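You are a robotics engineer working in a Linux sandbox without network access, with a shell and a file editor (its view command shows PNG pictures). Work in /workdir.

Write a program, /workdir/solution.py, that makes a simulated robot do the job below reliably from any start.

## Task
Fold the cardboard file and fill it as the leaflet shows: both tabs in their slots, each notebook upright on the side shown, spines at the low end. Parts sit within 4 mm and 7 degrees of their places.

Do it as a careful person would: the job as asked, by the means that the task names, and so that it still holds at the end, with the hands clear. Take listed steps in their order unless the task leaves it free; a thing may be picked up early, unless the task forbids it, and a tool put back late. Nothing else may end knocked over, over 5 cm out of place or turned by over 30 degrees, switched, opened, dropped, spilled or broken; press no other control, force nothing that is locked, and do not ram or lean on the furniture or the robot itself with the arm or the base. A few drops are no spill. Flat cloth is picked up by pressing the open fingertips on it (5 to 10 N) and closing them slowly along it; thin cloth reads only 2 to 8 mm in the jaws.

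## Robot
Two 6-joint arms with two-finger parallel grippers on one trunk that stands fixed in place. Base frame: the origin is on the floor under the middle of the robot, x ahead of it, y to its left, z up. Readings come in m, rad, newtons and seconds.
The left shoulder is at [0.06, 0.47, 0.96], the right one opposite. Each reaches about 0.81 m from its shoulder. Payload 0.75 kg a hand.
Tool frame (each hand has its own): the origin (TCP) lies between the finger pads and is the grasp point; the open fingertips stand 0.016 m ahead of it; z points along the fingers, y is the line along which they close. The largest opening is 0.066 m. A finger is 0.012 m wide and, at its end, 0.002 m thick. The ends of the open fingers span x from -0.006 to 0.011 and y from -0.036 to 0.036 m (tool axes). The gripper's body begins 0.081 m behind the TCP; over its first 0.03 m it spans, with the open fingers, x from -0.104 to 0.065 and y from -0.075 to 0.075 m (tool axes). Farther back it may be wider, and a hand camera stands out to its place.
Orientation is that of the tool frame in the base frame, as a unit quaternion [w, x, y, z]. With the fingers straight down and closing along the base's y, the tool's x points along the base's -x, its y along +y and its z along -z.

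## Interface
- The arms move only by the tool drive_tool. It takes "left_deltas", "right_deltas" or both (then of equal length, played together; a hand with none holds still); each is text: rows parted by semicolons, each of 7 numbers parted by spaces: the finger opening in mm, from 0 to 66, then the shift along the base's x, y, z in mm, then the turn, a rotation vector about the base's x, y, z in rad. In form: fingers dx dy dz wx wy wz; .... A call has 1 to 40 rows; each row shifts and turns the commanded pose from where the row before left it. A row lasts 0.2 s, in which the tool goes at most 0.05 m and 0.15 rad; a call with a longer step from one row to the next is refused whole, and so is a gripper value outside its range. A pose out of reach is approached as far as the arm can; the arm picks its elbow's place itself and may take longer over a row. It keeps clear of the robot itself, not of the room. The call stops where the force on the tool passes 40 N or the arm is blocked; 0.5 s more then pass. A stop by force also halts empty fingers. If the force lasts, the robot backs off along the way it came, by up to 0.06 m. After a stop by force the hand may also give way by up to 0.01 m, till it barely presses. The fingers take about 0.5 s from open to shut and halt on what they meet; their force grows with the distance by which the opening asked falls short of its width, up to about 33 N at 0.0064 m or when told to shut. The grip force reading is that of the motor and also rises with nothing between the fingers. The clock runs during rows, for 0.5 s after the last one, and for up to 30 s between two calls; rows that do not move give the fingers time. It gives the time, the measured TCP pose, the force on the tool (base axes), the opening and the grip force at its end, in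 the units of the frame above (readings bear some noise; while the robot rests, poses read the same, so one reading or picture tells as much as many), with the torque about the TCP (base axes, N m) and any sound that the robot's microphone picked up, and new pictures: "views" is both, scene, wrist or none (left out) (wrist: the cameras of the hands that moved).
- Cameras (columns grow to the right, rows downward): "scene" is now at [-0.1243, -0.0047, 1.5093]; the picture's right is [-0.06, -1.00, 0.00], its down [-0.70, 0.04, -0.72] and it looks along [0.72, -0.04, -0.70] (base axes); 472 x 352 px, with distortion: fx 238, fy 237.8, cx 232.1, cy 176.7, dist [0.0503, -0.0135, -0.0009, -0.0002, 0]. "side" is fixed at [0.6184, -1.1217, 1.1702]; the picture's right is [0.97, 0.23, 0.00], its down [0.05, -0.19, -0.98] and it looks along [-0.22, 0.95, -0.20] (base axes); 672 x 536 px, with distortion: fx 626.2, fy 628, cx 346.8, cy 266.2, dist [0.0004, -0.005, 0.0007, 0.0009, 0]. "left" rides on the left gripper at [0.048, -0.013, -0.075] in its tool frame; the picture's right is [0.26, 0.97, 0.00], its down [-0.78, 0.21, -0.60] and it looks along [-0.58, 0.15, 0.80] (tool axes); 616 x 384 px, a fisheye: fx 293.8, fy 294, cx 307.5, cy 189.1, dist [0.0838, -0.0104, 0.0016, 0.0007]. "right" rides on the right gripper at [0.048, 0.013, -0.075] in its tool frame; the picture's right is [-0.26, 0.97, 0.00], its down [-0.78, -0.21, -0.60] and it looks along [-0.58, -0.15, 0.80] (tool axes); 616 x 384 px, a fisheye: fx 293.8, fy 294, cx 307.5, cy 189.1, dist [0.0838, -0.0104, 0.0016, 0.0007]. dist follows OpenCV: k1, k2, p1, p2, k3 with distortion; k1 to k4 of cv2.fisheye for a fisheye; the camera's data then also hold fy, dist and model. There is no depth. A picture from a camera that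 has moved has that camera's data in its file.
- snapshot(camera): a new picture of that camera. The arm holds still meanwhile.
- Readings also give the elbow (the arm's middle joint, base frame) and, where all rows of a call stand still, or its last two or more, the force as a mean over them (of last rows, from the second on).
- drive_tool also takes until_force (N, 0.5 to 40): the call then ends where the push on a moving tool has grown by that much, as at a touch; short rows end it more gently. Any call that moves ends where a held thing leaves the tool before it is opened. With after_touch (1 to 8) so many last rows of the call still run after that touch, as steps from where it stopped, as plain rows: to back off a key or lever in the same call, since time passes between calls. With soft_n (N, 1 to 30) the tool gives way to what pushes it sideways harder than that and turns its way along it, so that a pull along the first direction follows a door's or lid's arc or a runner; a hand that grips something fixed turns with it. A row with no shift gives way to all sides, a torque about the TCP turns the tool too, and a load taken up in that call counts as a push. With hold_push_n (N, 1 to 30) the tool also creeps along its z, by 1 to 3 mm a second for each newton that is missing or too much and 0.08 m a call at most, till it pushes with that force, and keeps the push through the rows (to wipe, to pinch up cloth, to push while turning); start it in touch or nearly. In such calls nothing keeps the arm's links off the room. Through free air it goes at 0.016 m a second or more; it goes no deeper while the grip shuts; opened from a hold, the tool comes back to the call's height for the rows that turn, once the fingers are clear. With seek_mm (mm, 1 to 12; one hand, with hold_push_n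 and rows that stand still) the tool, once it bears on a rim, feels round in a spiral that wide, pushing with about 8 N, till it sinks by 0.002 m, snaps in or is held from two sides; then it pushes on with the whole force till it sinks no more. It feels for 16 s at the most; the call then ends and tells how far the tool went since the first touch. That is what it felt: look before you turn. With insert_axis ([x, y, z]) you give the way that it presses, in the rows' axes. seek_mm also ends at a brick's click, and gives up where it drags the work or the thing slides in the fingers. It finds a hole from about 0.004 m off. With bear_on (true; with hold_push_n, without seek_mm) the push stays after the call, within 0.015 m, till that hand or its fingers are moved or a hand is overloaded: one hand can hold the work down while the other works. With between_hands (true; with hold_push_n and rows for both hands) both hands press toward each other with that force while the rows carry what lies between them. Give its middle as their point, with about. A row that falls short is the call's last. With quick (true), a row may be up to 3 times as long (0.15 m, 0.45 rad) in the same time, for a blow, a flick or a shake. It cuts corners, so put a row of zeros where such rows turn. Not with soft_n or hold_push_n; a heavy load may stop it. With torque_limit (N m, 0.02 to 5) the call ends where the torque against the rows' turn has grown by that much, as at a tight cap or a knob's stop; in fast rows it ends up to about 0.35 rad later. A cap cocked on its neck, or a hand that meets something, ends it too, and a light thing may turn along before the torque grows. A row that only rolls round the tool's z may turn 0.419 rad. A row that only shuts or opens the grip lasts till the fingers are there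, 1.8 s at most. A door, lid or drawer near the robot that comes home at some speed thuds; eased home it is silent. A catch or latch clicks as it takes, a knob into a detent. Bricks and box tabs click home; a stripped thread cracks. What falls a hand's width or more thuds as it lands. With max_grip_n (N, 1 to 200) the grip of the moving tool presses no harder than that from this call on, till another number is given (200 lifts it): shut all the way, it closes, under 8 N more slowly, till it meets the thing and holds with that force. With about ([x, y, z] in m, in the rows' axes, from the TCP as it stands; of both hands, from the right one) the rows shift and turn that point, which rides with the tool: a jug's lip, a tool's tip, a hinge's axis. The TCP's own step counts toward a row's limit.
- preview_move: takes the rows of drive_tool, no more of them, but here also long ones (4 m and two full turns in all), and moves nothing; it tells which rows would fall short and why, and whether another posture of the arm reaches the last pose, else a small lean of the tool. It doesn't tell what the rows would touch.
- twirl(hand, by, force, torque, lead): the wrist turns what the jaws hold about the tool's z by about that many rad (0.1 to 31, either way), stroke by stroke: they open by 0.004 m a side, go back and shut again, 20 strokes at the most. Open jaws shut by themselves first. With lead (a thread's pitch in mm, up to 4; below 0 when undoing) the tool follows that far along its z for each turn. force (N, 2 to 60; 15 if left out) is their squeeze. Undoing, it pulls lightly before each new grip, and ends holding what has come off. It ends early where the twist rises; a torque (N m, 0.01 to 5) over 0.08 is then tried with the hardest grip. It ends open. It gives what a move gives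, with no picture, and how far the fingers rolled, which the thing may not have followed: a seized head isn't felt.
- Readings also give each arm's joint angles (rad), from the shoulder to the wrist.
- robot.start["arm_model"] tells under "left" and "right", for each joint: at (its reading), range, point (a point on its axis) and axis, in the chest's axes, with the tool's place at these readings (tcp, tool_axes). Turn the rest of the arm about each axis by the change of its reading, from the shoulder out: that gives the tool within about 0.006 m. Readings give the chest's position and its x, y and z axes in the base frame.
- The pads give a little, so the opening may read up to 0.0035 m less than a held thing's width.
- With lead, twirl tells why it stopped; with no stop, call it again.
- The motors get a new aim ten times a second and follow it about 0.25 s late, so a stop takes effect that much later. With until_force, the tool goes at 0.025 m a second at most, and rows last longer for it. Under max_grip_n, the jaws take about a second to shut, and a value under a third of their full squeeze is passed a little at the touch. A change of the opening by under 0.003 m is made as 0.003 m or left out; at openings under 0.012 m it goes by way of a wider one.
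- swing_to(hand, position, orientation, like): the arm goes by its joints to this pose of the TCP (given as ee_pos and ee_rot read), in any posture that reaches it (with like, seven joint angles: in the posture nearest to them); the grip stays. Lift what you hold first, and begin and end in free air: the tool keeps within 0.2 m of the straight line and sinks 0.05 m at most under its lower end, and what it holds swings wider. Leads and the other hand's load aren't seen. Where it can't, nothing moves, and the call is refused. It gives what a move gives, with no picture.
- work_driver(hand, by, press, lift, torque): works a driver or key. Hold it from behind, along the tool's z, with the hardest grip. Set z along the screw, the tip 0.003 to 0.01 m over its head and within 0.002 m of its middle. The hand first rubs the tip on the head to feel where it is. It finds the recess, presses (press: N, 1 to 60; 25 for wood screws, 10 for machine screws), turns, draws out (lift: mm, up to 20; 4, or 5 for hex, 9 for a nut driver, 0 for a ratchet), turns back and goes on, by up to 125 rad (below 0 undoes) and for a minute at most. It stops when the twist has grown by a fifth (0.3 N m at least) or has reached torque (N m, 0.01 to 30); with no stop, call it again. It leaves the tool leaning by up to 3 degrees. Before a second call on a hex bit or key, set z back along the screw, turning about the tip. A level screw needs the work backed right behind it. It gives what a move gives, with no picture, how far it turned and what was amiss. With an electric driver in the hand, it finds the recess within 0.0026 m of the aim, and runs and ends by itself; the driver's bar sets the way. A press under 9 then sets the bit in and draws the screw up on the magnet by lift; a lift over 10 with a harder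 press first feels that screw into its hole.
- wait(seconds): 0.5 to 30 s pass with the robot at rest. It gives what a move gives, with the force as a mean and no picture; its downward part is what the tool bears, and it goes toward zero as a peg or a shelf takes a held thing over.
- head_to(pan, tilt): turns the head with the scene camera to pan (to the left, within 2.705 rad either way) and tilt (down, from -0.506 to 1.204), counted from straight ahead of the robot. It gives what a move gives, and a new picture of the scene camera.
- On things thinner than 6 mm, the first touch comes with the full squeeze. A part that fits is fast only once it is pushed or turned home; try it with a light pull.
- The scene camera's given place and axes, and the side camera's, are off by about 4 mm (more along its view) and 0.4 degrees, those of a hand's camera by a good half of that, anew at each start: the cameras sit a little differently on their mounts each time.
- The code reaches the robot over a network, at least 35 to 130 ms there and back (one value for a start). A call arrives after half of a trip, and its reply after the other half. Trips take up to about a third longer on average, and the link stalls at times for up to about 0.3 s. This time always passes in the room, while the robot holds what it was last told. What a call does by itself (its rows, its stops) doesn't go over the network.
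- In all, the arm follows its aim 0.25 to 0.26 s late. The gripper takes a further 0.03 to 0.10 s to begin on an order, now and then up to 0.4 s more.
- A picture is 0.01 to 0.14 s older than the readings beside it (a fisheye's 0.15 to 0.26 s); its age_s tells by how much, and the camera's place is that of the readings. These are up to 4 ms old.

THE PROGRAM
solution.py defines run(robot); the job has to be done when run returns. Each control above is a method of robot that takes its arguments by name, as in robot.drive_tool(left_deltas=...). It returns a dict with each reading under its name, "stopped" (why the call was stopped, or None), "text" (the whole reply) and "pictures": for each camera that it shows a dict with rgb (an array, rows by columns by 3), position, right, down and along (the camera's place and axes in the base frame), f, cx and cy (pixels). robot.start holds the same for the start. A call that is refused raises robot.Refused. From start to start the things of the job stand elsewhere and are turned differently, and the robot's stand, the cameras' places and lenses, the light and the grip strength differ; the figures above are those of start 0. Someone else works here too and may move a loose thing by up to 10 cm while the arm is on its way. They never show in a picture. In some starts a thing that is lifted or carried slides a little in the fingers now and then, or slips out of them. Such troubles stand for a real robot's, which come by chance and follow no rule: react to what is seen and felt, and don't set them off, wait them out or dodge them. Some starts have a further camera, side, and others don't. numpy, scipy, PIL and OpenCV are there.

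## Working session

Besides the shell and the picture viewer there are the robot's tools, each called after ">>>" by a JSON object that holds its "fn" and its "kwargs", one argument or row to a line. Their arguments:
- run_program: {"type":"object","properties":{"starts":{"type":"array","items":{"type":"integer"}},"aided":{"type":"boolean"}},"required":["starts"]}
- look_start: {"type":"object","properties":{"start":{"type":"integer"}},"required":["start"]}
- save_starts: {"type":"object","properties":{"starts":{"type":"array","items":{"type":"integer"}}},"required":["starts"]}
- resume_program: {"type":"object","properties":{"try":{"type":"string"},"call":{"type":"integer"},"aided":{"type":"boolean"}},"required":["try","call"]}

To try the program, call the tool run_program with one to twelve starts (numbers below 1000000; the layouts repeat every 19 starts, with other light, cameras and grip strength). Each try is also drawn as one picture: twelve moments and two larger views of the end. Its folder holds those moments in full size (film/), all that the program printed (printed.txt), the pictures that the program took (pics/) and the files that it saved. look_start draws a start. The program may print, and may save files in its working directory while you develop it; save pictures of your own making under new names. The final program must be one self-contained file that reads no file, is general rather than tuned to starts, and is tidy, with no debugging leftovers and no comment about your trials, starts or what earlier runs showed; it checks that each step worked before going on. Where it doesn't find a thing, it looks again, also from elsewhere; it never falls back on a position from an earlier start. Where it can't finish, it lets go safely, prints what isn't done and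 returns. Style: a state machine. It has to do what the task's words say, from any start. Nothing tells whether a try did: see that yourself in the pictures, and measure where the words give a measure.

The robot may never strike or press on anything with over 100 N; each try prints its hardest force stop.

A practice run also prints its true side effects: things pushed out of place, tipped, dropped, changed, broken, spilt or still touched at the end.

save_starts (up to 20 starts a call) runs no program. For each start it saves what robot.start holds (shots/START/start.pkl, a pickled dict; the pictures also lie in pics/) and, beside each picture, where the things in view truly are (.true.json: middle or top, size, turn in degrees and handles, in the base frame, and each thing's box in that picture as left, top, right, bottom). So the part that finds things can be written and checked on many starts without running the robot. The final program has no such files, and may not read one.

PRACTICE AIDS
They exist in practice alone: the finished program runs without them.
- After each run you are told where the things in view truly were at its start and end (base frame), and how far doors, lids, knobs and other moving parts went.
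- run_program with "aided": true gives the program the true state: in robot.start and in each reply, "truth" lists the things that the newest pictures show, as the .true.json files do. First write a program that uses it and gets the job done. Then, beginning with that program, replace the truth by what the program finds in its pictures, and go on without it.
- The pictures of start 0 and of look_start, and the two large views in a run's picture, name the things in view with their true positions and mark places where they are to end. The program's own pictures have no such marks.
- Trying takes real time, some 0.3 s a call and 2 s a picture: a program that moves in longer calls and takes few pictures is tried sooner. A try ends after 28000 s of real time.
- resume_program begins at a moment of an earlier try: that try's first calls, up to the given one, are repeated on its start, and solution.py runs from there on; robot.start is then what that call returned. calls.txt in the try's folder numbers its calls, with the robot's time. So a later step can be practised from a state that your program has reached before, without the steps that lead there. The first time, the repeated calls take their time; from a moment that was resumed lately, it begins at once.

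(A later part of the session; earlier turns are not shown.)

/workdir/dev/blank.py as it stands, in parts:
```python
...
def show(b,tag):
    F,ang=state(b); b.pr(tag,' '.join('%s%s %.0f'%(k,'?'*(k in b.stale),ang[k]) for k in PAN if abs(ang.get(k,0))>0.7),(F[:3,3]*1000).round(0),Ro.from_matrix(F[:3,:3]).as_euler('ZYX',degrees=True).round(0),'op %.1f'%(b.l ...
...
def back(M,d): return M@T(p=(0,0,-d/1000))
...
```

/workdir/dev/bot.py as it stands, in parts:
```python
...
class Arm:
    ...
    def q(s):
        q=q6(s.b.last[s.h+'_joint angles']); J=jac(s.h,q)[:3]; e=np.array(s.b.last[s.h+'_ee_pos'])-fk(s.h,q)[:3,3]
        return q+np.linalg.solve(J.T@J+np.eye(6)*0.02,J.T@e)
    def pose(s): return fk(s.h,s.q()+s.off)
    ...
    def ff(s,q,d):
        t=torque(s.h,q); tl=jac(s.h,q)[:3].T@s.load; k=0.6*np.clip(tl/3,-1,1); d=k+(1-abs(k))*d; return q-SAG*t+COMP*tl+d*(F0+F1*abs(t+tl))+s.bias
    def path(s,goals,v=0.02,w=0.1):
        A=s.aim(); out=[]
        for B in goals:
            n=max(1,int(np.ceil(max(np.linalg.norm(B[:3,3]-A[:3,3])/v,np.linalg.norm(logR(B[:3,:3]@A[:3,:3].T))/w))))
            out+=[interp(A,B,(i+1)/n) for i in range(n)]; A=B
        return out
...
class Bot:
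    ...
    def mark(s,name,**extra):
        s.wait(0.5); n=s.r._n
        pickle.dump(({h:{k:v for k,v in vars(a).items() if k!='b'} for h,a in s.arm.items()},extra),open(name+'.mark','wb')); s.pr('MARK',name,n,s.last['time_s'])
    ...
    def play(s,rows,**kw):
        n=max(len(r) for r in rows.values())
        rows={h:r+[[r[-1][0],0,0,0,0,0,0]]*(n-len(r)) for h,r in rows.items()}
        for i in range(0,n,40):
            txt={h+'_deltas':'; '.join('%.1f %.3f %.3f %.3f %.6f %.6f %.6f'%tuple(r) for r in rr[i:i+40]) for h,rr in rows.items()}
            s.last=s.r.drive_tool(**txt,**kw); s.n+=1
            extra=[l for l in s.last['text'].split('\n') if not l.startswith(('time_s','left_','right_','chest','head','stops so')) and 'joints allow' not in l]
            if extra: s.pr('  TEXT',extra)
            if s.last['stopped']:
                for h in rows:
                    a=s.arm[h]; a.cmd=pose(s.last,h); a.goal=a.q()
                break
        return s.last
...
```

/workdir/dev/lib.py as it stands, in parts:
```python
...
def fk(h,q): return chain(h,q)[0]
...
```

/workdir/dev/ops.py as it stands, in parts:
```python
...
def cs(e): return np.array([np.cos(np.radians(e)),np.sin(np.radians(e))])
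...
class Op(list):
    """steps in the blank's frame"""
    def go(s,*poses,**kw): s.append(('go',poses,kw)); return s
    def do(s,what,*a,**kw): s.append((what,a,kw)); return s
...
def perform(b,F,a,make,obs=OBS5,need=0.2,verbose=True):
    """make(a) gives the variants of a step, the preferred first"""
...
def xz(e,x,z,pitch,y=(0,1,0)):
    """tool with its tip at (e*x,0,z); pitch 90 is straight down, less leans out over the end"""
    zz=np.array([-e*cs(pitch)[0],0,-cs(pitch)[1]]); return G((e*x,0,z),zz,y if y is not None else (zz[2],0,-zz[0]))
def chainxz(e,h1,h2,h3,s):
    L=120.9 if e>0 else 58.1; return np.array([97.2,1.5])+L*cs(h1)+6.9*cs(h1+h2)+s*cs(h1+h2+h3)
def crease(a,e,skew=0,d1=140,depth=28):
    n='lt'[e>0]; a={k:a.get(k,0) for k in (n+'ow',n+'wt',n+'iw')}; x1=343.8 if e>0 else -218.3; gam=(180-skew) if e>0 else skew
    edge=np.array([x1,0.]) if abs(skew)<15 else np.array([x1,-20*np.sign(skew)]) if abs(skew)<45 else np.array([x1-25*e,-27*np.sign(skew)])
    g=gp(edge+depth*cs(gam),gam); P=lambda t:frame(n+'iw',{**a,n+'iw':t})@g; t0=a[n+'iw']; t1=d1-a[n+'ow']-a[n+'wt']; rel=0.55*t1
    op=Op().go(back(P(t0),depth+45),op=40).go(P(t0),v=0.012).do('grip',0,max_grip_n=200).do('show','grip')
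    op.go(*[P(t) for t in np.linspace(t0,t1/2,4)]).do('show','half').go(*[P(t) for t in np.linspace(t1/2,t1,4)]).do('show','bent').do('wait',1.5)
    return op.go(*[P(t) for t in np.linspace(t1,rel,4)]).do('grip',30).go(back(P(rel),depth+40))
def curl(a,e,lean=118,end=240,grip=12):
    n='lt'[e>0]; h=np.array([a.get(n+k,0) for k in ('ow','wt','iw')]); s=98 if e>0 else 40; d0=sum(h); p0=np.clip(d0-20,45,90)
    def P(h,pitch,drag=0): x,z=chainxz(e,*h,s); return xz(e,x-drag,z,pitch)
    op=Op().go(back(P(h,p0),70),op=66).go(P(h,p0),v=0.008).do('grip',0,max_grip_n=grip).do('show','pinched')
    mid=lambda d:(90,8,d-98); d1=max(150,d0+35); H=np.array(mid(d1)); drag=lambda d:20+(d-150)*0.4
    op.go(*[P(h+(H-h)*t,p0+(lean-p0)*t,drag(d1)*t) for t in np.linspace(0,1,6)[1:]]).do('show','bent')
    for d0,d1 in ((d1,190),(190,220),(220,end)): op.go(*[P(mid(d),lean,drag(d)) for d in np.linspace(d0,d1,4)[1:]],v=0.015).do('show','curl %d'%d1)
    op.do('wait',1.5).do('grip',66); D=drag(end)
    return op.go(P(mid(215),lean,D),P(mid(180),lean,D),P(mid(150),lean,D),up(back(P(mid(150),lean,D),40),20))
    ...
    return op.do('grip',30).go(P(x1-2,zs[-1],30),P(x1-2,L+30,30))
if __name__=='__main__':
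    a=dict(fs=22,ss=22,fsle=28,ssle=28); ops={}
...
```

```bash
cd /workdir; dev/o | sed "s/'//g; s/fs .* tiw?* [0-9]* low/low/"; grep wait $(ls -d runs/*|tail -1)/calls.txt | tail -3
```

```text
/workdir/runs/057_start5
begin low 49 lwt 1 liw 42 [441. 320. 740.] [-105.   -0.    0.] op 29.9 [-0.1  0.  -4.1]
variant 0
margin 0.73 0 0
  pinched low 43 lwt 1 liw 42 [441. 319. 740.] [-105.    0.   -0.] op 52.4 [3.2 0.6 2.5]
      tip [-138.    -0.5   87.9] err [-1.1 -0.8 -2.1  0.  -0.1 -0. ]
  bent low 70 lwt 4 liw 58 [430. 279. 740.] [-105.    0.    0.] op 52.4 [-6.   4.2  1.3]
      tip [-84.7   1.3  87.9] err [ 0.9  0.5  1.9 -0.  -0.4  0.1]
  curl 190 low 76 lwt 11 liw 93 [430. 278. 740.] [-105.    0.    0.] op 52.4 [-4.9  3.4  3. ]
      tip [-65.    1.5  61.9] err [ 1.8  0.4  2.5  0.1 -0.3 -0.1]
  curl 220 low 83 lwt 11 liw 115 [431. 277. 740.] [-106.   -0.    0.] op 52.4 [-0.2  0.1  4.4]
      tip [-61.3   1.6  43.1] err [ 3.3 -1.5  2.7 -0.2 -0.6 -0.4]
  curl 240 low 85 lwt 11 liw 132 [429. 276. 740.] [-105.   -0.    0.] op 52.4 [ 1.  -1.8  4.4]
      tip [-67.2   1.7  33.6] err [ 2.   1.1  1.8  0.1 -0.4  0. ]
done low 51 liw 72 [429. 276. 740.] [-105.    0.    0.] op 66.0 [-0.7  0.9 -4.7]
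MARK lowcurl 24 455.9
variant 0
margin 0.74 0 0
  down low 51 liw 72 [429. 276. 740.] [-105.    0.    0.] op 50.0 [ 2.1 -0.3  2.7]
      tip [-121.6    1.1   51.5] err [ 1.1 -0.1 -0.2 -0.1 -0.  -0.1]
  dragged low 60 liw 72 [417. 228. 740.] [-105.    0.   -0.] op 50.0 [-5.7  2.7  1.7]
      tip [-104.2    0.9   46.9] err [ 1.8 -0.9  1.1  0.2 -0.2  0.1]
  deep low 60 liw 72 [417. 227. 740.] [-105.    0.   -0.] op 50.0 [-4.4  1.   2.2]
      tip [-104.6    1.6   46.6] err [ 2.6 -1.4  1.4  0.1 -0.5  0.1]
  closing low 51 liw 72 [415. 219. 740.] [-105.   -0.   -0.] op 39.1 [ 1.8 -0.2  2. ]
      tip [-116.8   -0.6   30.1] err [ 0.7 -0.5  0.3  0.1  0.   0. ]
  closing low 49 lwt 7 liw 65 [414. 214. 740.] [-105.   -0.   -0.] op 22.8 [-2.2 -0.8 11.8]
      tip [-125.1   -0.7   24.6] err [ 0.2 -2.   4.6 -0.1 -0.2 -0.2]
  closing low 46 lwt 34 liw 38 [413. 215. 740.] [-106.   -0.   -0.] op 20.1 [-1.9 -2.8 15.3]
      tip [-125.8   -0.9   24.1] err [ 0.2 -4.7  6.3 -0.6 -0.3 -0.7]
  shut low 46 lwt 36 liw 36 [413. 215. 740.] [-106.   -0.   -0.] op 20.1 [-1.4 -2.7 17.3]
      tip [-126.    -0.9   23.8] err [ 0.3 -4.5  6.1 -0.7 -0.3 -0.6]
  pushed low 45 lwt 39 liw 33 [412. 215. 740.] [-107.   -0.   -0.] op 20.1 [-7.2 -1.6 27.9]
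      tip [-126.4    0.1   23.6] err [ 1.9 -5.6 13.9 -0.8 -0.9 -0.9]
done low 45 lwt 17 liw 56 [413. 214. 740.] [-106.    0.   -0.] op 30.3 [-1.9  0.7 -3.5]
MARK low 49 476.9
297 451.7 s wait
301 455.9 s wait
326 476.9 s wait
```

```bash
cd /workdir; python3 - <<'E'
s=open('dev/ops.py').read()
i=s.index('def curl('); j=s.index("if __name__")
new='''def curl(a,e,lean=118,grip=12,sink=14):
    n='lt'[e>0]; h=np.array([a.get(n+k,0) for k in ('ow','wt','iw')]); s=98 if e>0 else 38; d0=sum(h); p0=np.clip(d0-20,45,90)
    def P(h,pitch,drag=0): x,z=chainxz(e,*h,s); return xz(e,x-drag,z,pitch)
    op=Op().go(back(P(h,p0),70),op=66).go(P(h,p0),v=0.008).do('grip',0,max_grip_n=grip).do('show','pinched')
    mid=lambda d:(90,8,d-98); d1=max(150,d0+35); H=np.array(mid(d1)); drag=lambda d:15+(d-150)*0.3
    op.go(*[P(h+(H-h)*t,p0+(lean-p0)*t,drag(d1)*t) for t in np.linspace(0,1,6)[1:]]).do('show','bent')
    op.go(*[P(mid(d),lean,drag(d)) for d in np.linspace(d1,225,7)[1:]],v=0.015).do('show','curl').do('grip',0,max_grip_n=28)
    x,z0=chainxz(e,*mid(225),s); x-=drag(225); z1=chainxz(e,92,85,76,s)[1]
    for t in (.5,1): op.go(xz(e,x+(10 if e>0 else 0)*t,z0+(z1-z0)*t,lean),v=0.006).do('show','pull')
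    x+=10 if e>0 else 0
    for t in (.5,1): op.go(xz(e,x,z1-sink*t,lean),v=0.003).do('show','sink')
    op.do('wait',1.5).go(xz(e,x,z1,lean)).do('grip',66)
    return op.go(xz(e,x-15,z1+25,lean),xz(e,x-15,z1+s+60,lean))
def pinch(a,e,drag=25):
    n='lt'[e>0]; h=[a.get(n+k,0) for k in ('ow','wt','iw')]; L=123 if e>0 else 60; S=52 if e>0 else 46; w=S+12; xa,za=chainxz(e,*h,0); xt,zt=chainxz(e,*h,S)
    P=lambda x,z,w=w:xz(e,x+8-w/2,z,90,None); x1=97-drag; S2=74 if e>0 else 48; f0=np.degrees(np.arccos(min(1,(w-12)/S2))); f0=max(f0,25); fs=np.linspace(f0,88,9); ws=S2*np.cos(np.radians(fs))+11; zs=L-S2*np.sin(np.radians(fs))
    op=Op().go(P(xt+w-8,max(zt,za)+50),op=w).do('grip',w,max_grip_n=200).go(P(xt+w-8,zt+3),v=0.012).go(P(xa,za-10),v=0.008).do('show','down').go(P(x1,L-0.45*S),v=0.01).do('show','dragged').go(P(x1,zs[0]),v=0.008).do('show','deep')
    for k in (slice(1,4),slice(4,7),slice(7,9)): op.go(*[P(x1-10*(w-o)/w,z,o) for o,z in zip(ws[k],zs[k])],op=ws[k],v=1).do('show','closing')
    op.do('grip',0).do('show','shut').go(P(x1-8,zs[-1]-8,8),v=0.002).do('show','pushed')
    return op.do('grip',30).go(P(x1-2,zs[-1],30),P(x1-2,L+30,30))
'''
open('dev/ops.py','w').write(s[:i]+new+s[j:])
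E
cat > solution.py <<'E'
import sys; sys.path.insert(0,'/workdir/dev')
from ops import *
def run(robot):
    b=Bot(robot,OFF5); L,R=b.L,b.R
    F,a=show(b,'begin')
    F,a=perform(b,F,a,lambda a:[curl(a,-1)],need=0.06); b.mark('lowcurl')
    if a['liw']+a['lwt']<90: return
    F,a=perform(b,F,a,lambda a:[pinch(a,-1)],need=0.06); b.mark('low')
E
```

```text
(no output)
```

>>> {"fn": "resume_program", "kwargs": {
  "try": "056_start5",
  "call": 278,
  "aided": true
}}

```text
start 5: the program ran to its end; ended at 482 s after 55 calls; force stops 0; side effects: mf low roll is still touched; mf low inner is still touched; picture: runs/058_start5/film.png
truly, at the start (base frame, m): cardboard file middle [0.419, 0.108, 0.741], turned -96.0 degrees; orange notebook middle [0.377, -0.295, 0.842], turned -5.0 degrees; green notebook middle [0.371, -0.367, 0.855], turned -5.0 degrees; cardboard file first side middle [0.337, 0.104, 0.741], turned to -0.0 degrees (shut 90.0, open 0.0); cardboard file first side tall ear middle [0.319, 0.01, 0.741], turned to 0.0 degrees (shut 90.0, open 0.0); cardboard file tall outer wall middle [0.403, -0.049, 0.741], turned to 0.0 degrees (shut 90.0, open 0.0); notebook rack middle [0.374, -0.331, 0.775], turned -95.0 degrees; cardboard file second side middle [0.499, 0.088, 0.741], turned to -0.0 degrees (shut 90.0, open 0.0); cardboard file first side low ear middle [0.372, 0.22, 0.741], turned to 0.0 degrees (shut 90.0, open 0.0); cardboard file second side tall ear middle [0.498, -0.008, 0.741], turned to 0.0 degrees (shut 90.0, open 0.0); cardboard file tall wall top middle [0.397, -0.113, 0.741], turned to -0.0 degrees (shut 90.0, open 0.0); cardboard file low outer wall middle [0.432, 0.234, 0.741], turned to 0.0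 degrees (shut 90.0, open 0.0); cardboard file tall inner wall middle [0.391, -0.175, 0.741], turned to -0.0 degrees (shut 90.0, open 0.0); cardboard file second side low ear middle [0.488, 0.209, 0.741], turned to 0.0 degrees (shut 90.0, open 0.0); cardboard file low wall top middle [0.435, 0.266, 0.741], turned to -0.0 degrees (shut 90.0, open 0.0); cardboard file low inner wall middle [0.438, 0.297, 0.741], turned to -0.0 degrees (shut 90.0, open 0.0)
truly, at the end (base frame, m): cardboard file middle [0.418, 0.239, 0.772], turned -104.0 degrees; orange notebook middle [0.377, -0.295, 0.842], turned -5.0 degrees; green notebook middle [0.371, -0.367, 0.855], turned -5.0 degrees; cardboard file low inner wall middle [0.444, 0.339, 0.859], turned to 108.6 degrees (shut 90.0, open 0.0); cardboard file low outer wall middle [0.446, 0.345, 0.825], turned to 33.8 degrees (shut 90.0, open 0.0); cardboard file low wall top middle [0.451, 0.364, 0.851], turned to 8.2 degrees (shut 90.0, open 0.0); cardboard file first side low ear middle [0.4, 0.33, 0.83], turned to 74.4 degrees (shut 90.0, open 0.0); cardboard file second side low ear middle [0.478, 0.309, 0.829], turned to 75.0 degrees (shut 90.0, open 0.0); cardboard file first side middle [0.349, 0.233, 0.804], turned to 47.3 degrees (shut 90.0, open 0.0); cardboard file second side middle [0.476, 0.2, 0.803], turned to 47.5 degrees (shut 90.0, open 0.0); cardboard file second side tall ear middle [0.45, 0.119, 0.791], turned to 78.7 degrees (shut 90.0, open 0.0); cardboard file first side tall ear middle [0.332, 0.149, 0.791], turned to 75.3 degrees (shut 90.0, open 0.0); cardboard file tall outer wall middle [0.381, 0.094, 0.762], turned to 37.9 degrees (shut 90.0, open 0.0); notebook rack middle [0.374, -0.331, 0.775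], turned -95.0 degrees; cardboard file tall wall top middle [0.366, 0.036, 0.784], turned to 4.1 degrees (shut 90.0, open 0.0); cardboard file tall inner wall middle [0.36, 0.009, 0.839], turned to 42.4 degrees (shut 90.0, open 0.0)
truly, parts that move: cardboard file first side turns from 90 (shut) to 0 (open) degrees: -0 at the start, -0 to 48.4 on the way, 47.3 at the end; cardboard file first side tall ear turns from 90 (shut) to 0 (open) degrees: 0 at the start, 0 to 75.4 on the way, 75.3 at the end; cardboard file tall outer wall turns from 90 (shut) to 0 (open) degrees: 0 at the start, 0 to 41 on the way, 37.9 at the end; cardboard file second side turns from 90 (shut) to 0 (open) degrees: -0 at the start, -0 to 49.1 on the way, 47.5 at the end; cardboard file first side low ear turns from 90 (shut) to 0 (open) degrees: 0 at the start, 0 to 113.2 on the way, 74.4 at the end; cardboard file second side tall ear turns from 90 (shut) to 0 (open) degrees: 0 at the start, 0 to 78.7 on the way, 78.7 at the end; cardboard file tall wall top turns from 90 (shut) to 0 (open) degrees: -0 at the start, -0 to 4.4 on the way, 4.1 at the end; cardboard file low outer wall turns from 90 (shut) to 0 (open) degrees: 0 at the start, 0 to 105.5 on the way, 33.8 at the end
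```

```bash
cd /workdir; dev/o | sed "s/'//g; s/fs [0-9].* tiw?* [0-9]* low/low/"; grep wait $(ls -d runs/*|tail -1)/calls.txt | tail -3
```

```text
/workdir/runs/058_start5
begin low 49 lwt 1 liw 42 [441. 320. 740.] [-105.   -0.    0.] op 29.9 [-0.1  0.  -4.1]
variant 0
margin 0.69 0 0
  pinched low 42 lwt 1 liw 42 [441. 319. 740.] [-105.   -0.    0.] op 52.7 [3.5 0.8 2.1]
      tip [-138.3   -0.4   85.9] err [-1.  -0.7 -2.2 -0.2  0.  -0.3]
  bent low 71 lwt 5 liw 58 [432. 288. 740.] [-105.    0.    0.] op 52.7 [-6.3  4.4  1.7]
      tip [-83.2   1.1  86.5] err [ 0.6  1.1  1.5 -0.  -0.2  0.1]
  curl low 80 lwt 11 liw 125 [431. 285. 740.] [-105.    0.    0.] op 52.4 [ 1.3 -0.4  4.2]
      tip [-69.    1.4  40.2] err [ 0.7  0.4  0.6  0.2 -0.4 -0.1]
  pull low 85 lwt 11 liw 135 [431. 285. 740.] [-105.   -0.    0.] op 52.0 [ 0.9 -1.6  5.7]
      tip [-70.1   1.9  34. ] err [ 1.1  1.3  2.4  0.4 -0.6 -0.1]
  pull low 93 lwt 12 liw 143 [431. 285. 740.] [-105.    0.    0.] op 52.0 [-0.5 -0.6  8.3]
      tip [-70.6   2.1  27.3] err [ 1.5  1.8  3.7  0.2 -0.4 -0.3]
  sink low 102 lwt 15 liw 148 [431. 285. 740.] [-105.   -0.    0.] op 52.0 [-5.8  2.5 12.7]
      tip [-70.7   1.7  22.1] err [ 1.2  1.9  5.5  0.5 -0.4 -0.4]
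  sink low 106 lwt 33 liw 133 [433. 284. 740.] [-105.   -0.    0.] op 52.0 [-8.9  3.1 18.1]
      tip [-70.5   2.   18.9] err [ 3.8  1.   9.2  0.5 -0.9 -0.2]
done low 59 lwt 14 liw 82 [427. 278. 740.] [-104.   -0.    0.] op 66.0 [-1.   0.3 -4.5]
MARK lowcurl 30 461.0
variant 0
margin 0.72 0 0
  down low 64 lwt 20 liw 116 [427. 278. 740.] [-104.   -0.    0.] op 58.1 [0.9 0.6 3. ]
      tip [-108.1   -0.2   48.2] err [-0.1  0.1  0.3 -0.2 -0.1  0.1]
  dragged low 71 lwt 16 liw 82 [420. 243. 740.] [-104.   -0.    0.] op 58.1 [-5.7  3.   1.6]
      tip [-86.5  -0.2  39.1] err [ 1.3 -0.5  0.2 -0.1 -0.2  0.1]
  deep low 70 lwt 16 liw 82 [420. 242. 740.] [-105.   -0.    0.] op 58.1 [-5.4  2.5 -0.9]
      tip [-87.3   0.2  39.4] err [ 1.8 -0.8 -0.  -0.  -0.3 -0. ]
  closing low 46 lwt 14 liw 110 [414. 224. 740.] [-104.   -0.   -0.] op 52.4 [ 2.2 -2.1  3.1]
      tip [-112.4   -0.3   24.5] err [ 0.4  0.8  0.8  0.1 -0.2  0.2]
  closing low 34 lwt 12 liw 124 [413. 221. 740.] [-104.   -0.   -0.] op 52.4 [ 1.7 -1.6  2.7]
      tip [-121.1   -0.2   14.4] err [ 0.2  0.3  0.5  0.2 -0.1  0.1]
  closing low 32 lwt 12 liw 126 [414. 223. 740.] [-104.   -0.   -0.] op 52.4 [ 1.3 -1.3  2.8]
      tip [-122.7   -0.1   11.8] err [ 0.6  0.1  0.1  0.1 -0.2  0.1]
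  shut low 31 lwt 11 liw 127 [413. 223. 740.] [-104.   -0.   -0.] op 52.4 [ 2.2 -0.9  2.1]
      tip [-122.9   -0.1   11.7] err [ 0.5  0.5 -0.1  0.1 -0.2  0.1]
  pushed low 25 lwt 11 liw 132 [413. 222. 740.] [-104.   -0.    0.] op 52.0 [-0.1 -1.7  8. ]
      tip [-126.    0.    6.] err [ 0.2 -0.2  2.2 -0.1 -0.2  0.1]
done low 31 lwt 8 liw 111 [416. 237. 771.] [-105.   18.   -0.] op 52.4 [-0.6  0.7 -3.9]
MARK low 56 481.8
302 456.3 s wait
307 461.0 s wait
333 481.8 s wait
```

```bash
cd /workdir; python3 - <<'E'
s=open('dev/ops.py').read()
i=s.index('def pinch('); j=s.index("if __name__")
new='''def pinch(a,e,drag=20):
    n='lt'[e>0]; h=[a.get(n+k,0) for k in ('ow','wt','iw')]; L=126 if e>0 else 63; w=64 if e>0 else 43; xa,za=chainxz(e,*h,0); zt=za+(w-8)*max(0,np.tan(np.radians(180-sum(h))))
    P=lambda x,z,w=w:xz(e,x+8-w/2,z,90,None); x1=97-drag; S=80 if e>0 else 46; f0=np.degrees(np.arccos((w-8)/S)); fs=np.linspace(f0,88,9); ws=S*np.cos(np.radians(fs))+8; zs=L-S*np.sin(np.radians(fs))
    op=Op().go(P(xa,zt+45),op=w).do('grip',w,max_grip_n=200).go(P(xa,zt+3),v=0.012).go(P(xa,za-10),v=0.008).do('show','down').go(P(x1,L-0.5*(w-8)),v=0.01).do('show','dragged').go(P(x1,zs[0]),v=0.008).do('show','deep')
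    for k in (slice(1,4),slice(4,7),slice(7,9)): op.go(*[P(x1-10*(w-o)/w,z,o) for o,z in zip(ws[k],zs[k])],op=ws[k],v=1).do('show','closing')
    op.do('grip',0).do('show','shut').go(P(x1-8,zs[-1]-10,8),v=0.002).do('show','pushed')
    return op.do('grip',30).go(P(x1-2,zs[-1],30),P(x1-2,L+30,30))
'''
open('dev/ops.py','w').write(s[:i]+new+s[j:])
E
cat > solution.py <<'E'
import sys; sys.path.insert(0,'/workdir/dev')
from ops import *
def run(robot):
    b=Bot(robot,OFF5); L,R=b.L,b.R
    F,a=show(b,'begin')
    F,a=perform(b,F,a,lambda a:[pinch(a,-1)],need=0.06); b.mark('low')
E
```

```text
(no output)
```

>>> {"fn": "resume_program", "kwargs": {
  "try": "058_start5",
  "call": 307,
  "aided": true
}}

```text
start 5: the program ran to its end; ended at 484 s after 27 calls; force stops 0; side effects: mf low end is still touched; mf low inner is still touched; picture: runs/059_start5/film.png
truly, at the start (base frame, m): cardboard file middle [0.419, 0.108, 0.741], turned -96.0 degrees; orange notebook middle [0.377, -0.295, 0.842], turned -5.0 degrees; green notebook middle [0.371, -0.367, 0.855], turned -5.0 degrees; cardboard file first side middle [0.337, 0.104, 0.741], turned to -0.0 degrees (shut 90.0, open 0.0); cardboard file first side tall ear middle [0.319, 0.01, 0.741], turned to 0.0 degrees (shut 90.0, open 0.0); cardboard file tall outer wall middle [0.403, -0.049, 0.741], turned to 0.0 degrees (shut 90.0, open 0.0); notebook rack middle [0.374, -0.331, 0.775], turned -95.0 degrees; cardboard file second side middle [0.499, 0.088, 0.741], turned to -0.0 degrees (shut 90.0, open 0.0); cardboard file first side low ear middle [0.372, 0.22, 0.741], turned to 0.0 degrees (shut 90.0, open 0.0); cardboard file second side tall ear middle [0.498, -0.008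, 0.741], turned to 0.0 degrees (shut 90.0, open 0.0); cardboard file tall wall top middle [0.397, -0.113, 0.741], turned to -0.0 degrees (shut 90.0, open 0.0); cardboard file low outer wall middle [0.432, 0.234, 0.741], turned to 0.0 degrees (shut 90.0, open 0.0); cardboard file tall inner wall middle [0.391, -0.175, 0.741], turned to -0.0 degrees (shut 90.0, open 0.0); cardboard file second side low ear middle [0.488, 0.209, 0.741], turned to 0.0 degrees (shut 90.0, open 0.0); cardboard file low wall top middle [0.435, 0.266, 0.741], turned to -0.0 degrees (shut 90.0, open 0.0); cardboard file low inner wall middle [0.438, 0.297, 0.741], turned to -0.0 degrees (shut 90.0, open 0.0)
truly, at the end (base frame, m): cardboard file middle [0.43, 0.269, 0.783], turned -105.0 degrees; orange notebook middle [0.377, -0.295, 0.842], turned -5.0 degrees; green notebook middle [0.371, -0.367, 0.855], turned -5.0 degrees; cardboard file low outer wall middle [0.453, 0.358, 0.855], turned to 57.1 degrees (shut 90.0, open 0.0); cardboard file low inner wall middle [0.45, 0.345, 0.865], turned to 131.2 degrees (shut 90.0, open 0.0); cardboard file first side low ear middle [0.41, 0.353, 0.851], turned to 74.5 degrees (shut 90.0, open 0.0); cardboard file low wall top middle [0.454, 0.36, 0.887], turned to 25.0 degrees (shut 90.0, open 0.0); cardboard file second side low ear middle [0.489, 0.332, 0.851], turned to 74.6 degrees (shut 90.0, open 0.0); cardboard file first side middle [0.36, 0.261, 0.811], turned to 46.7 degrees (shut 90.0, open 0.0); cardboard file second side middle [0.488, 0.227, 0.811], turned to 46.6 degrees (shut 90.0, open 0.0); cardboard file first side tall ear middle [0.343, 0.178, 0.788], turned to 75.3 degrees (shut 90.0, open 0.0); cardboard file second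 side tall ear middle [0.463, 0.148, 0.788], turned to 78.7 degrees (shut 90.0, open 0.0); cardboard file tall outer wall middle [0.393, 0.127, 0.755], turned to 38.4 degrees (shut 90.0, open 0.0); notebook rack middle [0.374, -0.331, 0.775], turned -95.0 degrees; cardboard file tall wall top middle [0.378, 0.067, 0.769], turned to 4.1 degrees (shut 90.0, open 0.0); cardboard file tall inner wall middle [0.369, 0.035, 0.821], turned to 42.4 degrees (shut 90.0, open 0.0)
truly, parts that move: cardboard file first side turns from 90 (shut) to 0 (open) degrees: -0 at the start, -0 to 48.4 on the way, 46.7 at the end; cardboard file first side tall ear turns from 90 (shut) to 0 (open) degrees: 0 at the start, 0 to 75.4 on the way, 75.3 at the end; cardboard file tall outer wall turns from 90 (shut) to 0 (open) degrees: 0 at the start, 0 to 41 on the way, 38.4 at the end; cardboard file second side turns from 90 (shut) to 0 (open) degrees: -0 at the start, -0 to 49.1 on the way, 46.6 at the end; cardboard file first side low ear turns from 90 (shut) to 0 (open) degrees: 0 at the start, 0 to 113.2 on the way, 74.5 at the end; cardboard file second side tall ear turns from 90 (shut) to 0 (open) degrees: 0 at the start, 0 to 78.7 on the way, 78.7 at the end; cardboard file tall wall top turns from 90 (shut) to 0 (open) degrees: -0 at the start, -0 to 4.4 on the way, 4.1 at the end; cardboard file low outer wall turns from 90 (shut) to 0 (open) degrees: 0 at the start, 0 to 105.5 on the way, 57.1 at the end
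```

```bash
cd /workdir; dev/o | sed "s/'//g; s/fs [0-9].* tiw?* [0-9]* low/low/"; grep wait $(ls -d runs/*|tail -1)/calls.txt | tail -1
```

```text
/workdir/runs/059_start5
begin low 59 lwt 14 liw 82 [427. 278. 740.] [-104.   -0.    0.] op 66.0 [-0.1  0.3 -4. ]
variant 0
margin 0.72 0 0
  down low 55 lwt 20 liw 121 [427. 278. 740.] [-104.   -0.    0.] op 43.2 [2.1 0.4 3.1]
      tip [-115.7    0.2   48.7] err [ 0.3  0.   0.8  0.1 -0.2  0.5]
  dragged low 74 lwt 20 liw 114 [423. 251. 740.] [-105.    0.    0.] op 43.5 [-6.5  2.   1.4]
      tip [-90.7   0.1  45. ] err [ 2.5 -1.1  0.1 -0.  -0.3  0.2]
  deep low 74 lwt 22 liw 124 [423. 250. 740.] [-105.   -0.    0.] op 43.5 [ 1.6 -1.5  2.4]
      tip [-91.   -3.1  33.5] err [ 0.3 -0.7  0.3  0.1 -0.1  0.3]
  closing low 71 lwt 22 liw 139 [422. 248. 740.] [-105.   -0.    0.] op 32.6 [ 2.  -0.5  3.3]
      tip [-97.1  -3.   24. ] err [ 0.3  0.1  0.1  0.1 -0.2 -0.2]
  closing low 80 lwt 24 liw 145 [424. 253. 740.] [-105.    0.   -0.] op 19.4 [ 2.2 -1.5  2.9]
      tip [-94.7  -3.   18.1] err [ 0.1 -0.1 -0.1  0.  -0.3 -0.1]
  closing low 90 lwt 26 liw 148 [424. 256. 740.] [-105.    0.    0.] op 10.5 [-2.7 -1.6  5.3]
      tip [-92.5  -3.1  17.7] err [-0.6 -2.   0.8  0.  -0.2 -0.4]
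  shut low 90 lwt 30 liw 146 [424. 256. 740.] [-105.   -0.    0.] op 9.5 [-3.3 -0.2  6.6]
      tip [-92.9  -3.4  17.4] err [-0.5 -1.3  0.4  0.  -0.1 -0.5]
  pushed low 90 lwt 40 liw 137 [425. 256. 740.] [-105.   -0.   -0.] op 8.8 [-7.6  1.1 22.9]
      tip [-93.4  -3.4  16.2] err [ 0.5 -1.5  9.3 -0.1 -0.4 -0.4]
done low 57 lwt 25 liw 131 [430. 270. 782.] [-104.   25.   -0.] op 29.9 [-0.5 -0.4 -3.9]
MARK low 28 484.1
334 484.1 s wait
```

```bash
cd /workdir; python3 - <<'E'
s=open('dev/ops.py').read()
j=s.index("if __name__")
new='''def lowpinch(a,drag=20,w=43):
    e=-1; h=[a.get('l'+k,0) for k in ('ow','wt','iw')]; xa,za=chainxz(e,*h,0); zt=za+(w-8)*max(0,np.tan(np.radians(180-sum(h))))
    P=lambda x,z,w=w:xz(e,x+8-w/2,z,90,None); x1=97-drag
    op=Op().go(P(xa,zt+45),op=w).do('grip',w,max_grip_n=200).go(P(xa,zt+3),v=0.012).go(P(xa,za-10),v=0.008).do('show','down').go(P(x1,40),v=0.01).do('show','dragged').go(P(x1-5,6),v=0.006).do('show','deep')
    op.go(P(x1-9,6,33),op=33).do('wait',.5).do('show','33').go(P(x1-13,6,24),op=22).do('wait',.5).do('show','22')
    op.go(P(x1-13,15,24),v=0.004).do('show','up').go(P(x1-16,13,16),op=16).do('wait',.5).do('show','16').do('grip',0).do('show','shut')
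    return op.do('grip',30).go(P(x1-8,14,30),P(x1-8,90,30))
'''
open('dev/ops.py','w').write(s[:j]+new+s[j:])
E
cat > solution.py <<'E'
import sys; sys.path.insert(0,'/workdir/dev')
from ops import *
def run(robot):
    b=Bot(robot,OFF5); L,R=b.L,b.R
    F,a=show(b,'begin')
    F,a=perform(b,F,a,lambda a:[lowpinch(a)],need=0.06); b.mark('low')
    if a['liw']<85 or a['low']<70: return
    b.pr('TALL')
    F,a=perform(b,F,a,lambda a:[crease(a,1,k) for k in (50,30,70)],need=0.06,verbose=False); b.mark('creased')
E
```

```text
(no output)
```

>>> {"fn": "resume_program", "kwargs": {
  "try": "053_start5",
  "call": 260,
  "aided": true
}}

```text
start 5: the program ran to its end; ended at 436 s after 34 calls; force stops 0; side effects: none; picture: runs/060_start5/film.png
truly, at the start (base frame, m): cardboard file middle [0.419, 0.108, 0.741], turned -96.0 degrees; orange notebook middle [0.377, -0.295, 0.842], turned -5.0 degrees; green notebook middle [0.371, -0.367, 0.855], turned -5.0 degrees; cardboard file first side middle [0.337, 0.104, 0.741], turned to -0.0 degrees (shut 90.0, open 0.0); cardboard file first side tall ear middle [0.319, 0.01, 0.741], turned to 0.0 degrees (shut 90.0, open 0.0); cardboard file tall outer wall middle [0.403, -0.049, 0.741], turned to 0.0 degrees (shut 90.0, open 0.0); notebook rack middle [0.374, -0.331, 0.775], turned -95.0 degrees; cardboard file second side middle [0.499, 0.088, 0.741], turned to -0.0 degrees (shut 90.0, open 0.0); cardboard file first side low ear middle [0.372, 0.22, 0.741], turned to 0.0 degrees (shut 90.0, open 0.0); cardboard file second side tall ear middle [0.498, -0.008, 0.741], turned to 0.0 degrees (shut 90.0, open 0.0); cardboard file tall wall top middle [0.397, -0.113, 0.741], turned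 to -0.0 degrees (shut 90.0, open 0.0); cardboard file low outer wall middle [0.432, 0.234, 0.741], turned to 0.0 degrees (shut 90.0, open 0.0); cardboard file tall inner wall middle [0.391, -0.175, 0.741], turned to -0.0 degrees (shut 90.0, open 0.0); cardboard file second side low ear middle [0.488, 0.209, 0.741], turned to 0.0 degrees (shut 90.0, open 0.0); cardboard file low wall top middle [0.435, 0.266, 0.741], turned to -0.0 degrees (shut 90.0, open 0.0); cardboard file low inner wall middle [0.438, 0.297, 0.741], turned to -0.0 degrees (shut 90.0, open 0.0)
truly, at the end (base frame, m): cardboard file middle [0.413, 0.238, 0.741], turned -105.0 degrees; orange notebook middle [0.377, -0.295, 0.842], turned -5.0 degrees; green notebook middle [0.371, -0.367, 0.855], turned -5.0 degrees; cardboard file second side low ear middle [0.482, 0.324, 0.768], turned to 55.2 degrees (shut 90.0, open 0.0); cardboard file low inner wall middle [0.444, 0.354, 0.75], turned to 17.7 degrees (shut 90.0, open 0.0); cardboard file first side low ear middle [0.396, 0.347, 0.767], turned to 54.3 degrees (shut 90.0, open 0.0); cardboard file low wall top middle [0.452, 0.384, 0.747], turned to 154.3 degrees (shut 90.0, open 0.0); cardboard file low outer wall middle [0.446, 0.36, 0.744], turned to 4.0 degrees (shut 90.0, open 0.0); cardboard file second side middle [0.477, 0.209, 0.775], turned to 41.7 degrees (shut 90.0, open 0.0); cardboard file first side middle [0.344, 0.244, 0.775], turned to 41.8 degrees (shut 90.0, open 0.0); cardboard file second side tall ear middle [0.452, 0.127, 0.79], turned to 78.7 degrees (shut 90.0, open 0.0); cardboard file first side tall ear middle [0.324, 0.16, 0.79], turned to 75.4 degrees (shut 90.0, open 0.0); notebook rack middle [0.374, -0.331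, 0.775], turned -95.0 degrees; cardboard file tall outer wall middle [0.376, 0.097, 0.778], turned to 37.2 degrees (shut 90.0, open 0.0); cardboard file tall wall top middle [0.363, 0.048, 0.817], turned to 0.5 degrees (shut 90.0, open 0.0); cardboard file tall inner wall middle [0.35, 0.0, 0.856], turned to 0.6 degrees (shut 90.0, open 0.0)
truly, parts that move: cardboard file first side turns from 90 (shut) to 0 (open) degrees: -0 at the start, -0 to 48.4 on the way, 41.8 at the end; cardboard file first side tall ear turns from 90 (shut) to 0 (open) degrees: 0 at the start, 0 to 75.4 on the way, 75.4 at the end; cardboard file tall outer wall turns from 90 (shut) to 0 (open) degrees: 0 at the start, 0 to 39.4 on the way, 37.2 at the end; cardboard file second side turns from 90 (shut) to 0 (open) degrees: -0 at the start, -0 to 49.1 on the way, 41.7 at the end; cardboard file first side low ear turns from 90 (shut) to 0 (open) degrees: 0 at the start, 0 to 74.5 on the way, 54.3 at the end; cardboard file second side tall ear turns from 90 (shut) to 0 (open) degrees: 0 at the start, 0 to 78.7 on the way, 78.7 at the end; cardboard file tall wall top turns from 90 (shut) to 0 (open) degrees: -0 at the start, -0 to 0.5 on the way, 0.5 at the end; cardboard file low outer wall turns from 90 (shut) to 0 (open) degrees: 0 at the start, -0.1 to 51.1 on the way, 4 at the end
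```

```bash
cd /workdir; dev/o | sed "s/'//g; s/fs [0-9].* tow?* [0-9]* low/low/"; grep wait $(ls -d runs/*|tail -1)/calls.txt | tail -3
```

```text
/workdir/runs/060_start5
begin low 51 lwt 83 [435. 309. 740.] [-106.    0.    0.] op 66.0 [ 0.3  0.2 -4. ]
variant 0
margin 0.72 0 0
  down low 40 lwt 136 liw 5 [433. 305. 740.] [-106.   -0.    0.] op 43.2 [1.6 0.4 3.5]
      tip [-119.7    0.9   42.9] err [ 0.4  0.1  1.2 -0.1 -0.2  0.2]
  dragged low 39 lwt 137 liw 5 [419. 256. 740.] [-106.    0.   -0.] op 43.2 [ 6.7 -0.9 -1.8]
      tip [-120.     1.    41.5] err [ 1.2  0.5  1.5  0.1 -0.5  0.2]
  deep fs 42 fste 75 fsle 50 ss 42 sste 79 ssle 51 tow 38 lwt 154 liw 26 [415. 239. 740.] [-106.   -0.   -0.] op 42.8 [2.5 0.6 5.5]
      tip [-132.2    1.1    8. ] err [ 1.1  0.9  1.7  0.1 -0.2  0.4]
  33 fs 42 fste 75 fsle 51 ss 42 sste 79 ssle 52 tow 38 lwt 154 liw 26 [416. 242. 740.] [-106.   -0.   -0.] op 33.0 [-1.3 -0.2  9.6]
      tip [-128.6    1.1    7.7] err [ 0.7 -0.5  1.6  0.1 -0.2  0.2]
  22 fs 42 fste 75 fsle 51 ss 42 sste 79 ssle 52 tow 38 lwt 154 liw 26 [417. 245. 740.] [-106.   -0.    0.] op 22.1 [-0.9 -0.7  7.6]
      tip [-126.3    1.2    8. ] err [ 0.8 -0.6  1.7  0.1 -0.2  0.1]
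  up low 2 lwt 153 liw 18 [416. 246. 740.] [-106.   -0.    0.] op 22.1 [ 2.5 -0.7 -4.5]
      tip [-126.6   -0.1   14.3] err [-1.3  0.9 -1.   0.2  0.4 -0.1]
  16 low 3 lwt 154 liw 18 [416. 246. 740.] [-106.   -0.    0.] op 16.0 [ 1.7 -0.1  2.2]
      tip [-126.6    2.1   13.4] err [ 0.2 -0.5  0.2  0.  -0.1 -0.2]
  shut low 4 lwt 154 liw 18 [416. 247. 740.] [-106.    0.    0.] op 0.0 [-0.1 -1.2  2.1]
      tip [-125.6    1.8   13.1] err [ 0.1 -0.4  0.1  0.  -0.1 -0.2]
done low 4 lwt 154 liw 18 [413. 238. 740.] [-105.    0.    0.] op 29.9 [-1.4 -0.8 -3.4]
MARK low 35 435.5
282 427.6 s wait
287 430.8 s wait
294 435.5 s wait
```

```bash
cd /workdir; python3 - <<'E'
s=open('dev/ops.py').read()
i=s.index('def pinch('); j=s.index("if __name__")
new='''def straddle(a,e,w,p0,drag=15):
    n='lt'[e>0]; h=[a.get(n+k,0) for k in ('ow','wt','iw')]; k=(w-6)/37
    def P(h1,p,D,gap=3,drag=0,w=w):
        y=cs(p-90); V=chainxz(e,h1,0,0,-6.9)-(drag,0); x,z=V+(1.5+gap-w/2)*y-D*cs(p); return xz(e,x,z,p,None)
    D0=(w-6)*np.tan(np.radians(sum(h)-90-p0))
    op=Op().go(P(h[0],p0,min(D0,0)-45,7),op=w).do('grip',w,max_grip_n=200).go(P(h[0],p0,D0-8,7),v=0.012).go(P(h[0],p0,max(D0+8,15*k),7),v=0.006).do('show','down')
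    op.go(*[P(h[0]+(92-h[0])*t,p0+(90-p0)*t,max(D0+8,15*k)*(1-t)+25*k*t,7-7*min(1,3*t),drag*t) for t in np.linspace(0,1,7)[1:]],v=0.01).do('show','dragged')
    return op,lambda z,o,more=0:xz(e,97.2+1.5-drag-more-o/2,z,90,None)
def lowpinch(a,p0=55,w=42):
    op,P=straddle(a,-1,w,p0)
    op.go(P(6,w,5),v=0.006).do('show','deep').go(P(6,33,5),op=33).do('wait',.5).do('show','33').go(P(6,24,5),op=22).do('wait',.5).do('show','22')
    op.go(P(15,24,5),v=0.004).do('show','up').go(P(13,16,5),op=16).do('wait',.5).do('show','16').do('grip',0).do('show','shut')
    return op.do('grip',30).go(P(14,30,-3),P(90,30,-3))
def tallpinch(a,p0=65,w=62):
    op,P=straddle(a,1,w,p0)
    op.go(P(55,w,5),v=0.008).do('show','deep').go(P(48,35,5),P(48,14,5),op=[35,14],v=1).do('wait',.5).do('show','14')
    for z in (42,36,30,24,18): op.go(P(z,12,5),op=11,v=0.003).do('show','z %d'%z)
    return op.do('grip',0).do('show','shut').do('grip',30).go(P(45,30,-3),P(150,30,-3))
'''
open('dev/ops.py','w').write(s[:i]+new+s[j:])
E
```

```text
(no output)
```

>>> {"fn": "resume_program", "kwargs": {
  "try": "053_start5",
  "call": 260,
  "aided": true
}}

```text
start 5: the program ran to its end; ended at 440 s after 41 calls; force stops 0; side effects: mf low end is still touched; mf low inner is still touched; picture: runs/061_start5/film.png
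truly, at the start (base frame, m): cardboard file middle [0.419, 0.108, 0.741], turned -96.0 degrees; orange notebook middle [0.377, -0.295, 0.842], turned -5.0 degrees; green notebook middle [0.371, -0.367, 0.855], turned -5.0 degrees; cardboard file first side middle [0.337, 0.104, 0.741], turned to -0.0 degrees (shut 90.0, open 0.0); cardboard file first side tall ear middle [0.319, 0.01, 0.741], turned to 0.0 degrees (shut 90.0, open 0.0); cardboard file tall outer wall middle [0.403, -0.049, 0.741], turned to 0.0 degrees (shut 90.0, open 0.0); notebook rack middle [0.374, -0.331, 0.775], turned -95.0 degrees; cardboard file second side middle [0.499, 0.088, 0.741], turned to -0.0 degrees (shut 90.0, open 0.0); cardboard file first side low ear middle [0.372, 0.22, 0.741], turned to 0.0 degrees (shut 90.0, open 0.0); cardboard file second side tall ear middle [0.498, -0.008, 0.741], turned to 0.0 degrees (shut 90.0, open 0.0); cardboard file tall wall top middle [0.397, -0.113, 0.741], turned to -0.0 degrees (shut 90.0, open 0.0); cardboard file low outer wall middle [0.432, 0.234, 0.741], turned to 0.0 degrees (shut 90.0, open 0.0); cardboard file tall inner wall middle [0.391, -0.175, 0.741], turned to -0.0 degrees (shut 90.0, open 0.0); cardboard file second side low ear middle [0.488, 0.209, 0.741], turned to 0.0 degrees (shut 90.0, open 0.0); cardboard file low wall top middle [0.435, 0.266, 0.741], turned to -0.0 degrees (shut 90.0, open 0.0); cardboard file low inner wall middle [0.438, 0.297, 0.741], turned to -0.0 degrees (shut 90.0, open 0.0)
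truly, at the end (base frame, m): cardboard file middle [0.436, 0.292, 0.775], turned -107.0 degrees; orange notebook middle [0.377, -0.295, 0.842], turned -5.0 degrees; green notebook middle [0.371, -0.367, 0.855], turned -5.0 degrees; cardboard file low inner wall middle [0.46, 0.37, 0.843], turned to 61.7 degrees (shut 90.0, open 0.0); cardboard file low outer wall middle [0.464, 0.386, 0.837], turned to 56.3 degrees (shut 90.0, open 0.0); cardboard file low wall top middle [0.465, 0.389, 0.866], turned to 96.4 degrees (shut 90.0, open 0.0); cardboard file first side low ear middle [0.421, 0.383, 0.836], turned to 69.8 degrees (shut 90.0, open 0.0); cardboard file second side low ear middle [0.498, 0.36, 0.836], turned to 69.8 degrees (shut 90.0, open 0.0); cardboard file first side middle [0.367, 0.288, 0.806], turned to 47.8 degrees (shut 90.0, open 0.0); cardboard file second side middle [0.491, 0.251, 0.806], turned to 47.9 degrees (shut 90.0, open 0.0); cardboard file first side tall ear middle [0.346, 0.205, 0.79], turned to 75.3 degrees (shut 90.0, open 0.0); cardboard file second side tall ear middle [0.463, 0.171, 0.791], turned to 78.7 degrees (shut 90.0, open 0.0); cardboard file tall outer wall middle [0.393, 0.149, 0.757], turned to 35.4 degrees (shut 90.0, open 0.0); notebook rack middle [0.374, -0.331, 0.775], turned -95.0 degrees; cardboard file tall wall top middle [0.375, 0.09, 0.774], turned to 0.3 degrees (shut 90.0, open 0.0); blue cloth middle [0.8, 0.4, 0.761], its own corners [[0.834, 0.499, 0.741], [0.773, 0.404, 0.741], [0.747, 0.272, 0.741], [0.898, 0.445, 0.744]], 24% lying open
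truly, parts that move: cardboard file first side turns from 90 (shut) to 0 (open) degrees: -0 at the start, -0 to 48.4 on the way, 47.8 at the end; cardboard file first side tall ear turns from 90 (shut) to 0 (open) degrees: 0 at the start, 0 to 75.4 on the way, 75.3 at the end; cardboard file tall outer wall turns from 90 (shut) to 0 (open) degrees: 0 at the start, 0 to 39.4 on the way, 35.4 at the end; cardboard file second side turns from 90 (shut) to 0 (open) degrees: -0 at the start, -0 to 49.1 on the way, 47.9 at the end; cardboard file first side low ear turns from 90 (shut) to 0 (open) degrees: 0 at the start, 0 to 87.4 on the way, 69.8 at the end; cardboard file second side tall ear turns from 90 (shut) to 0 (open) degrees: 0 at the start, 0 to 78.7 on the way, 78.7 at the end; cardboard file tall wall top turns from 90 (shut) to 0 (open) degrees: -0 at the start, -0 to 0.5 on the way, 0.3 at the end; cardboard file low outer wall turns from 90 (shut) to 0 (open) degrees: 0 at the start, 0 to 88 on the way, 56.3 at the end
```

```bash
cd /workdir; dev/o | sed "s/'//g; s/fs [0-9].* tow?* [0-9]* low/low/"; grep wait $(ls -d runs/*|tail -1)/calls.txt | tail -3
```

```text
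/workdir/runs/061_start5
begin low 51 lwt 83 [435. 309. 740.] [-106.    0.    0.] op 66.0 [ 0.3  0.2 -4. ]
variant 0
margin 0.68 0 0
  down low 55 lwt 120 liw 3 [435. 309. 740.] [-106.    0.    0.] op 42.2 [2.1 1.5 2.8]
      tip [-115.8    0.7   42.7] err [ 0.7  0.5  0.8  0.2 -0.4 -0. ]
  dragged low 74 lwt 134 liw 5 [424. 281. 740.] [-106.    0.    0.] op 42.2 [ 4.2 -0.6 -0.3]
      tip [-91.1   1.7  33.4] err [-0.5  0.3 -1.6  0.2  0.1 -0. ]
  deep low 73 lwt 148 liw 6 [424. 280. 740.] [-106.    0.    0.] op 42.2 [0.  0.8 2.5]
      tip [-88.5   0.6   5.2] err [-1.4 -0.3 -0.8  0.4  0.2 -0.2]
  33 low 78 lwt 149 liw 10 [425. 284. 740.] [-106.    0.    0.] op 33.7 [-2.8  0.   2.8]
      tip [-88.    0.5   4.5] err [-1.5 -0.5 -1.2  0.3  0.2 -0.2]
  22 low 83 lwt 96 liw 72 [427. 289. 740.] [-107.   -0.   -0.] op 22.8 [-1.9  0.   2.8]
      tip [-88.2   0.5   4.7] err [-0.6  0.1 -1.4 -0.   0.1 -0.6]
  TEXT [stopped in row 3 (left hand): the held thing left the tool; the commanded pose is now the measured one]
  up low 78 lwt 105 liw 65 [434. 287. 749.] [-106.    5.    1.] op 21.8 [-0.8  0.7 -3.5]
      tip [-89.2  -0.1   3.1] err [ 4.6 -0.6  5.2 -0.2 -1.   0.3]
  16 low 79 lwt 89 liw 86 [435. 287. 747.] [-106.    4.    0.] op 16.3 [-5.3  0.9  2. ]
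      tip [-92.1   0.6   6.1] err [ 6.8 -2.1  7.1 -0.5 -1.6  0. ]
  shut low 88 lwt 76 liw 104 [435. 285. 750.] [-106.    2.   -0.] op 8.2 [-3.2  1.1  1.4]
      tip [-93.9   0.8   6.6] err [ 7.1 -2.2  7.1 -0.5 -1.6  0. ]
done low 56 lwt 96 liw 62 [436. 293. 774.] [-107.   20.    0.] op 30.3 [-0.7 -0.2 -4.1]
MARK low 42 439.7
280 429.4 s wait
288 434.5 s wait
301 439.7 s wait
```

```bash
cd /workdir; python3 - <<'E'
s=open('dev/ops.py').read()
i=s.index('def lowpinch('); j=s.index("def tallpinch")
new='''def lowpinch(a,p0=55,w=42):
    op,P=straddle(a,-1,w,p0)
    op.go(P(6,w,5),v=0.006).do('show','deep')
    for o in (33,26,22,19,16,13,10): op.go(P(6,o,5),op=o,v=1).do('show','w %d'%o)
    op.do('grip',0).do('show','shut')
    return op.do('grip',40).go(P(8,40,-9),P(90,40,-9))
'''
open('dev/ops.py','w').write(s[:i]+new+s[j:])
s=open('dev/bot.py').read()
s=s.replace("a=s.arm[h]; a.cmd=pose(s.last,h); a.goal=a.q()","a=s.arm[h]; a.goal=a.q(); a.dir*=0; a.cmd=fk(h,a.ff(a.goal,a.dir))")
open('dev/bot.py','w').write(s)
E
```

```text
(no output)
```

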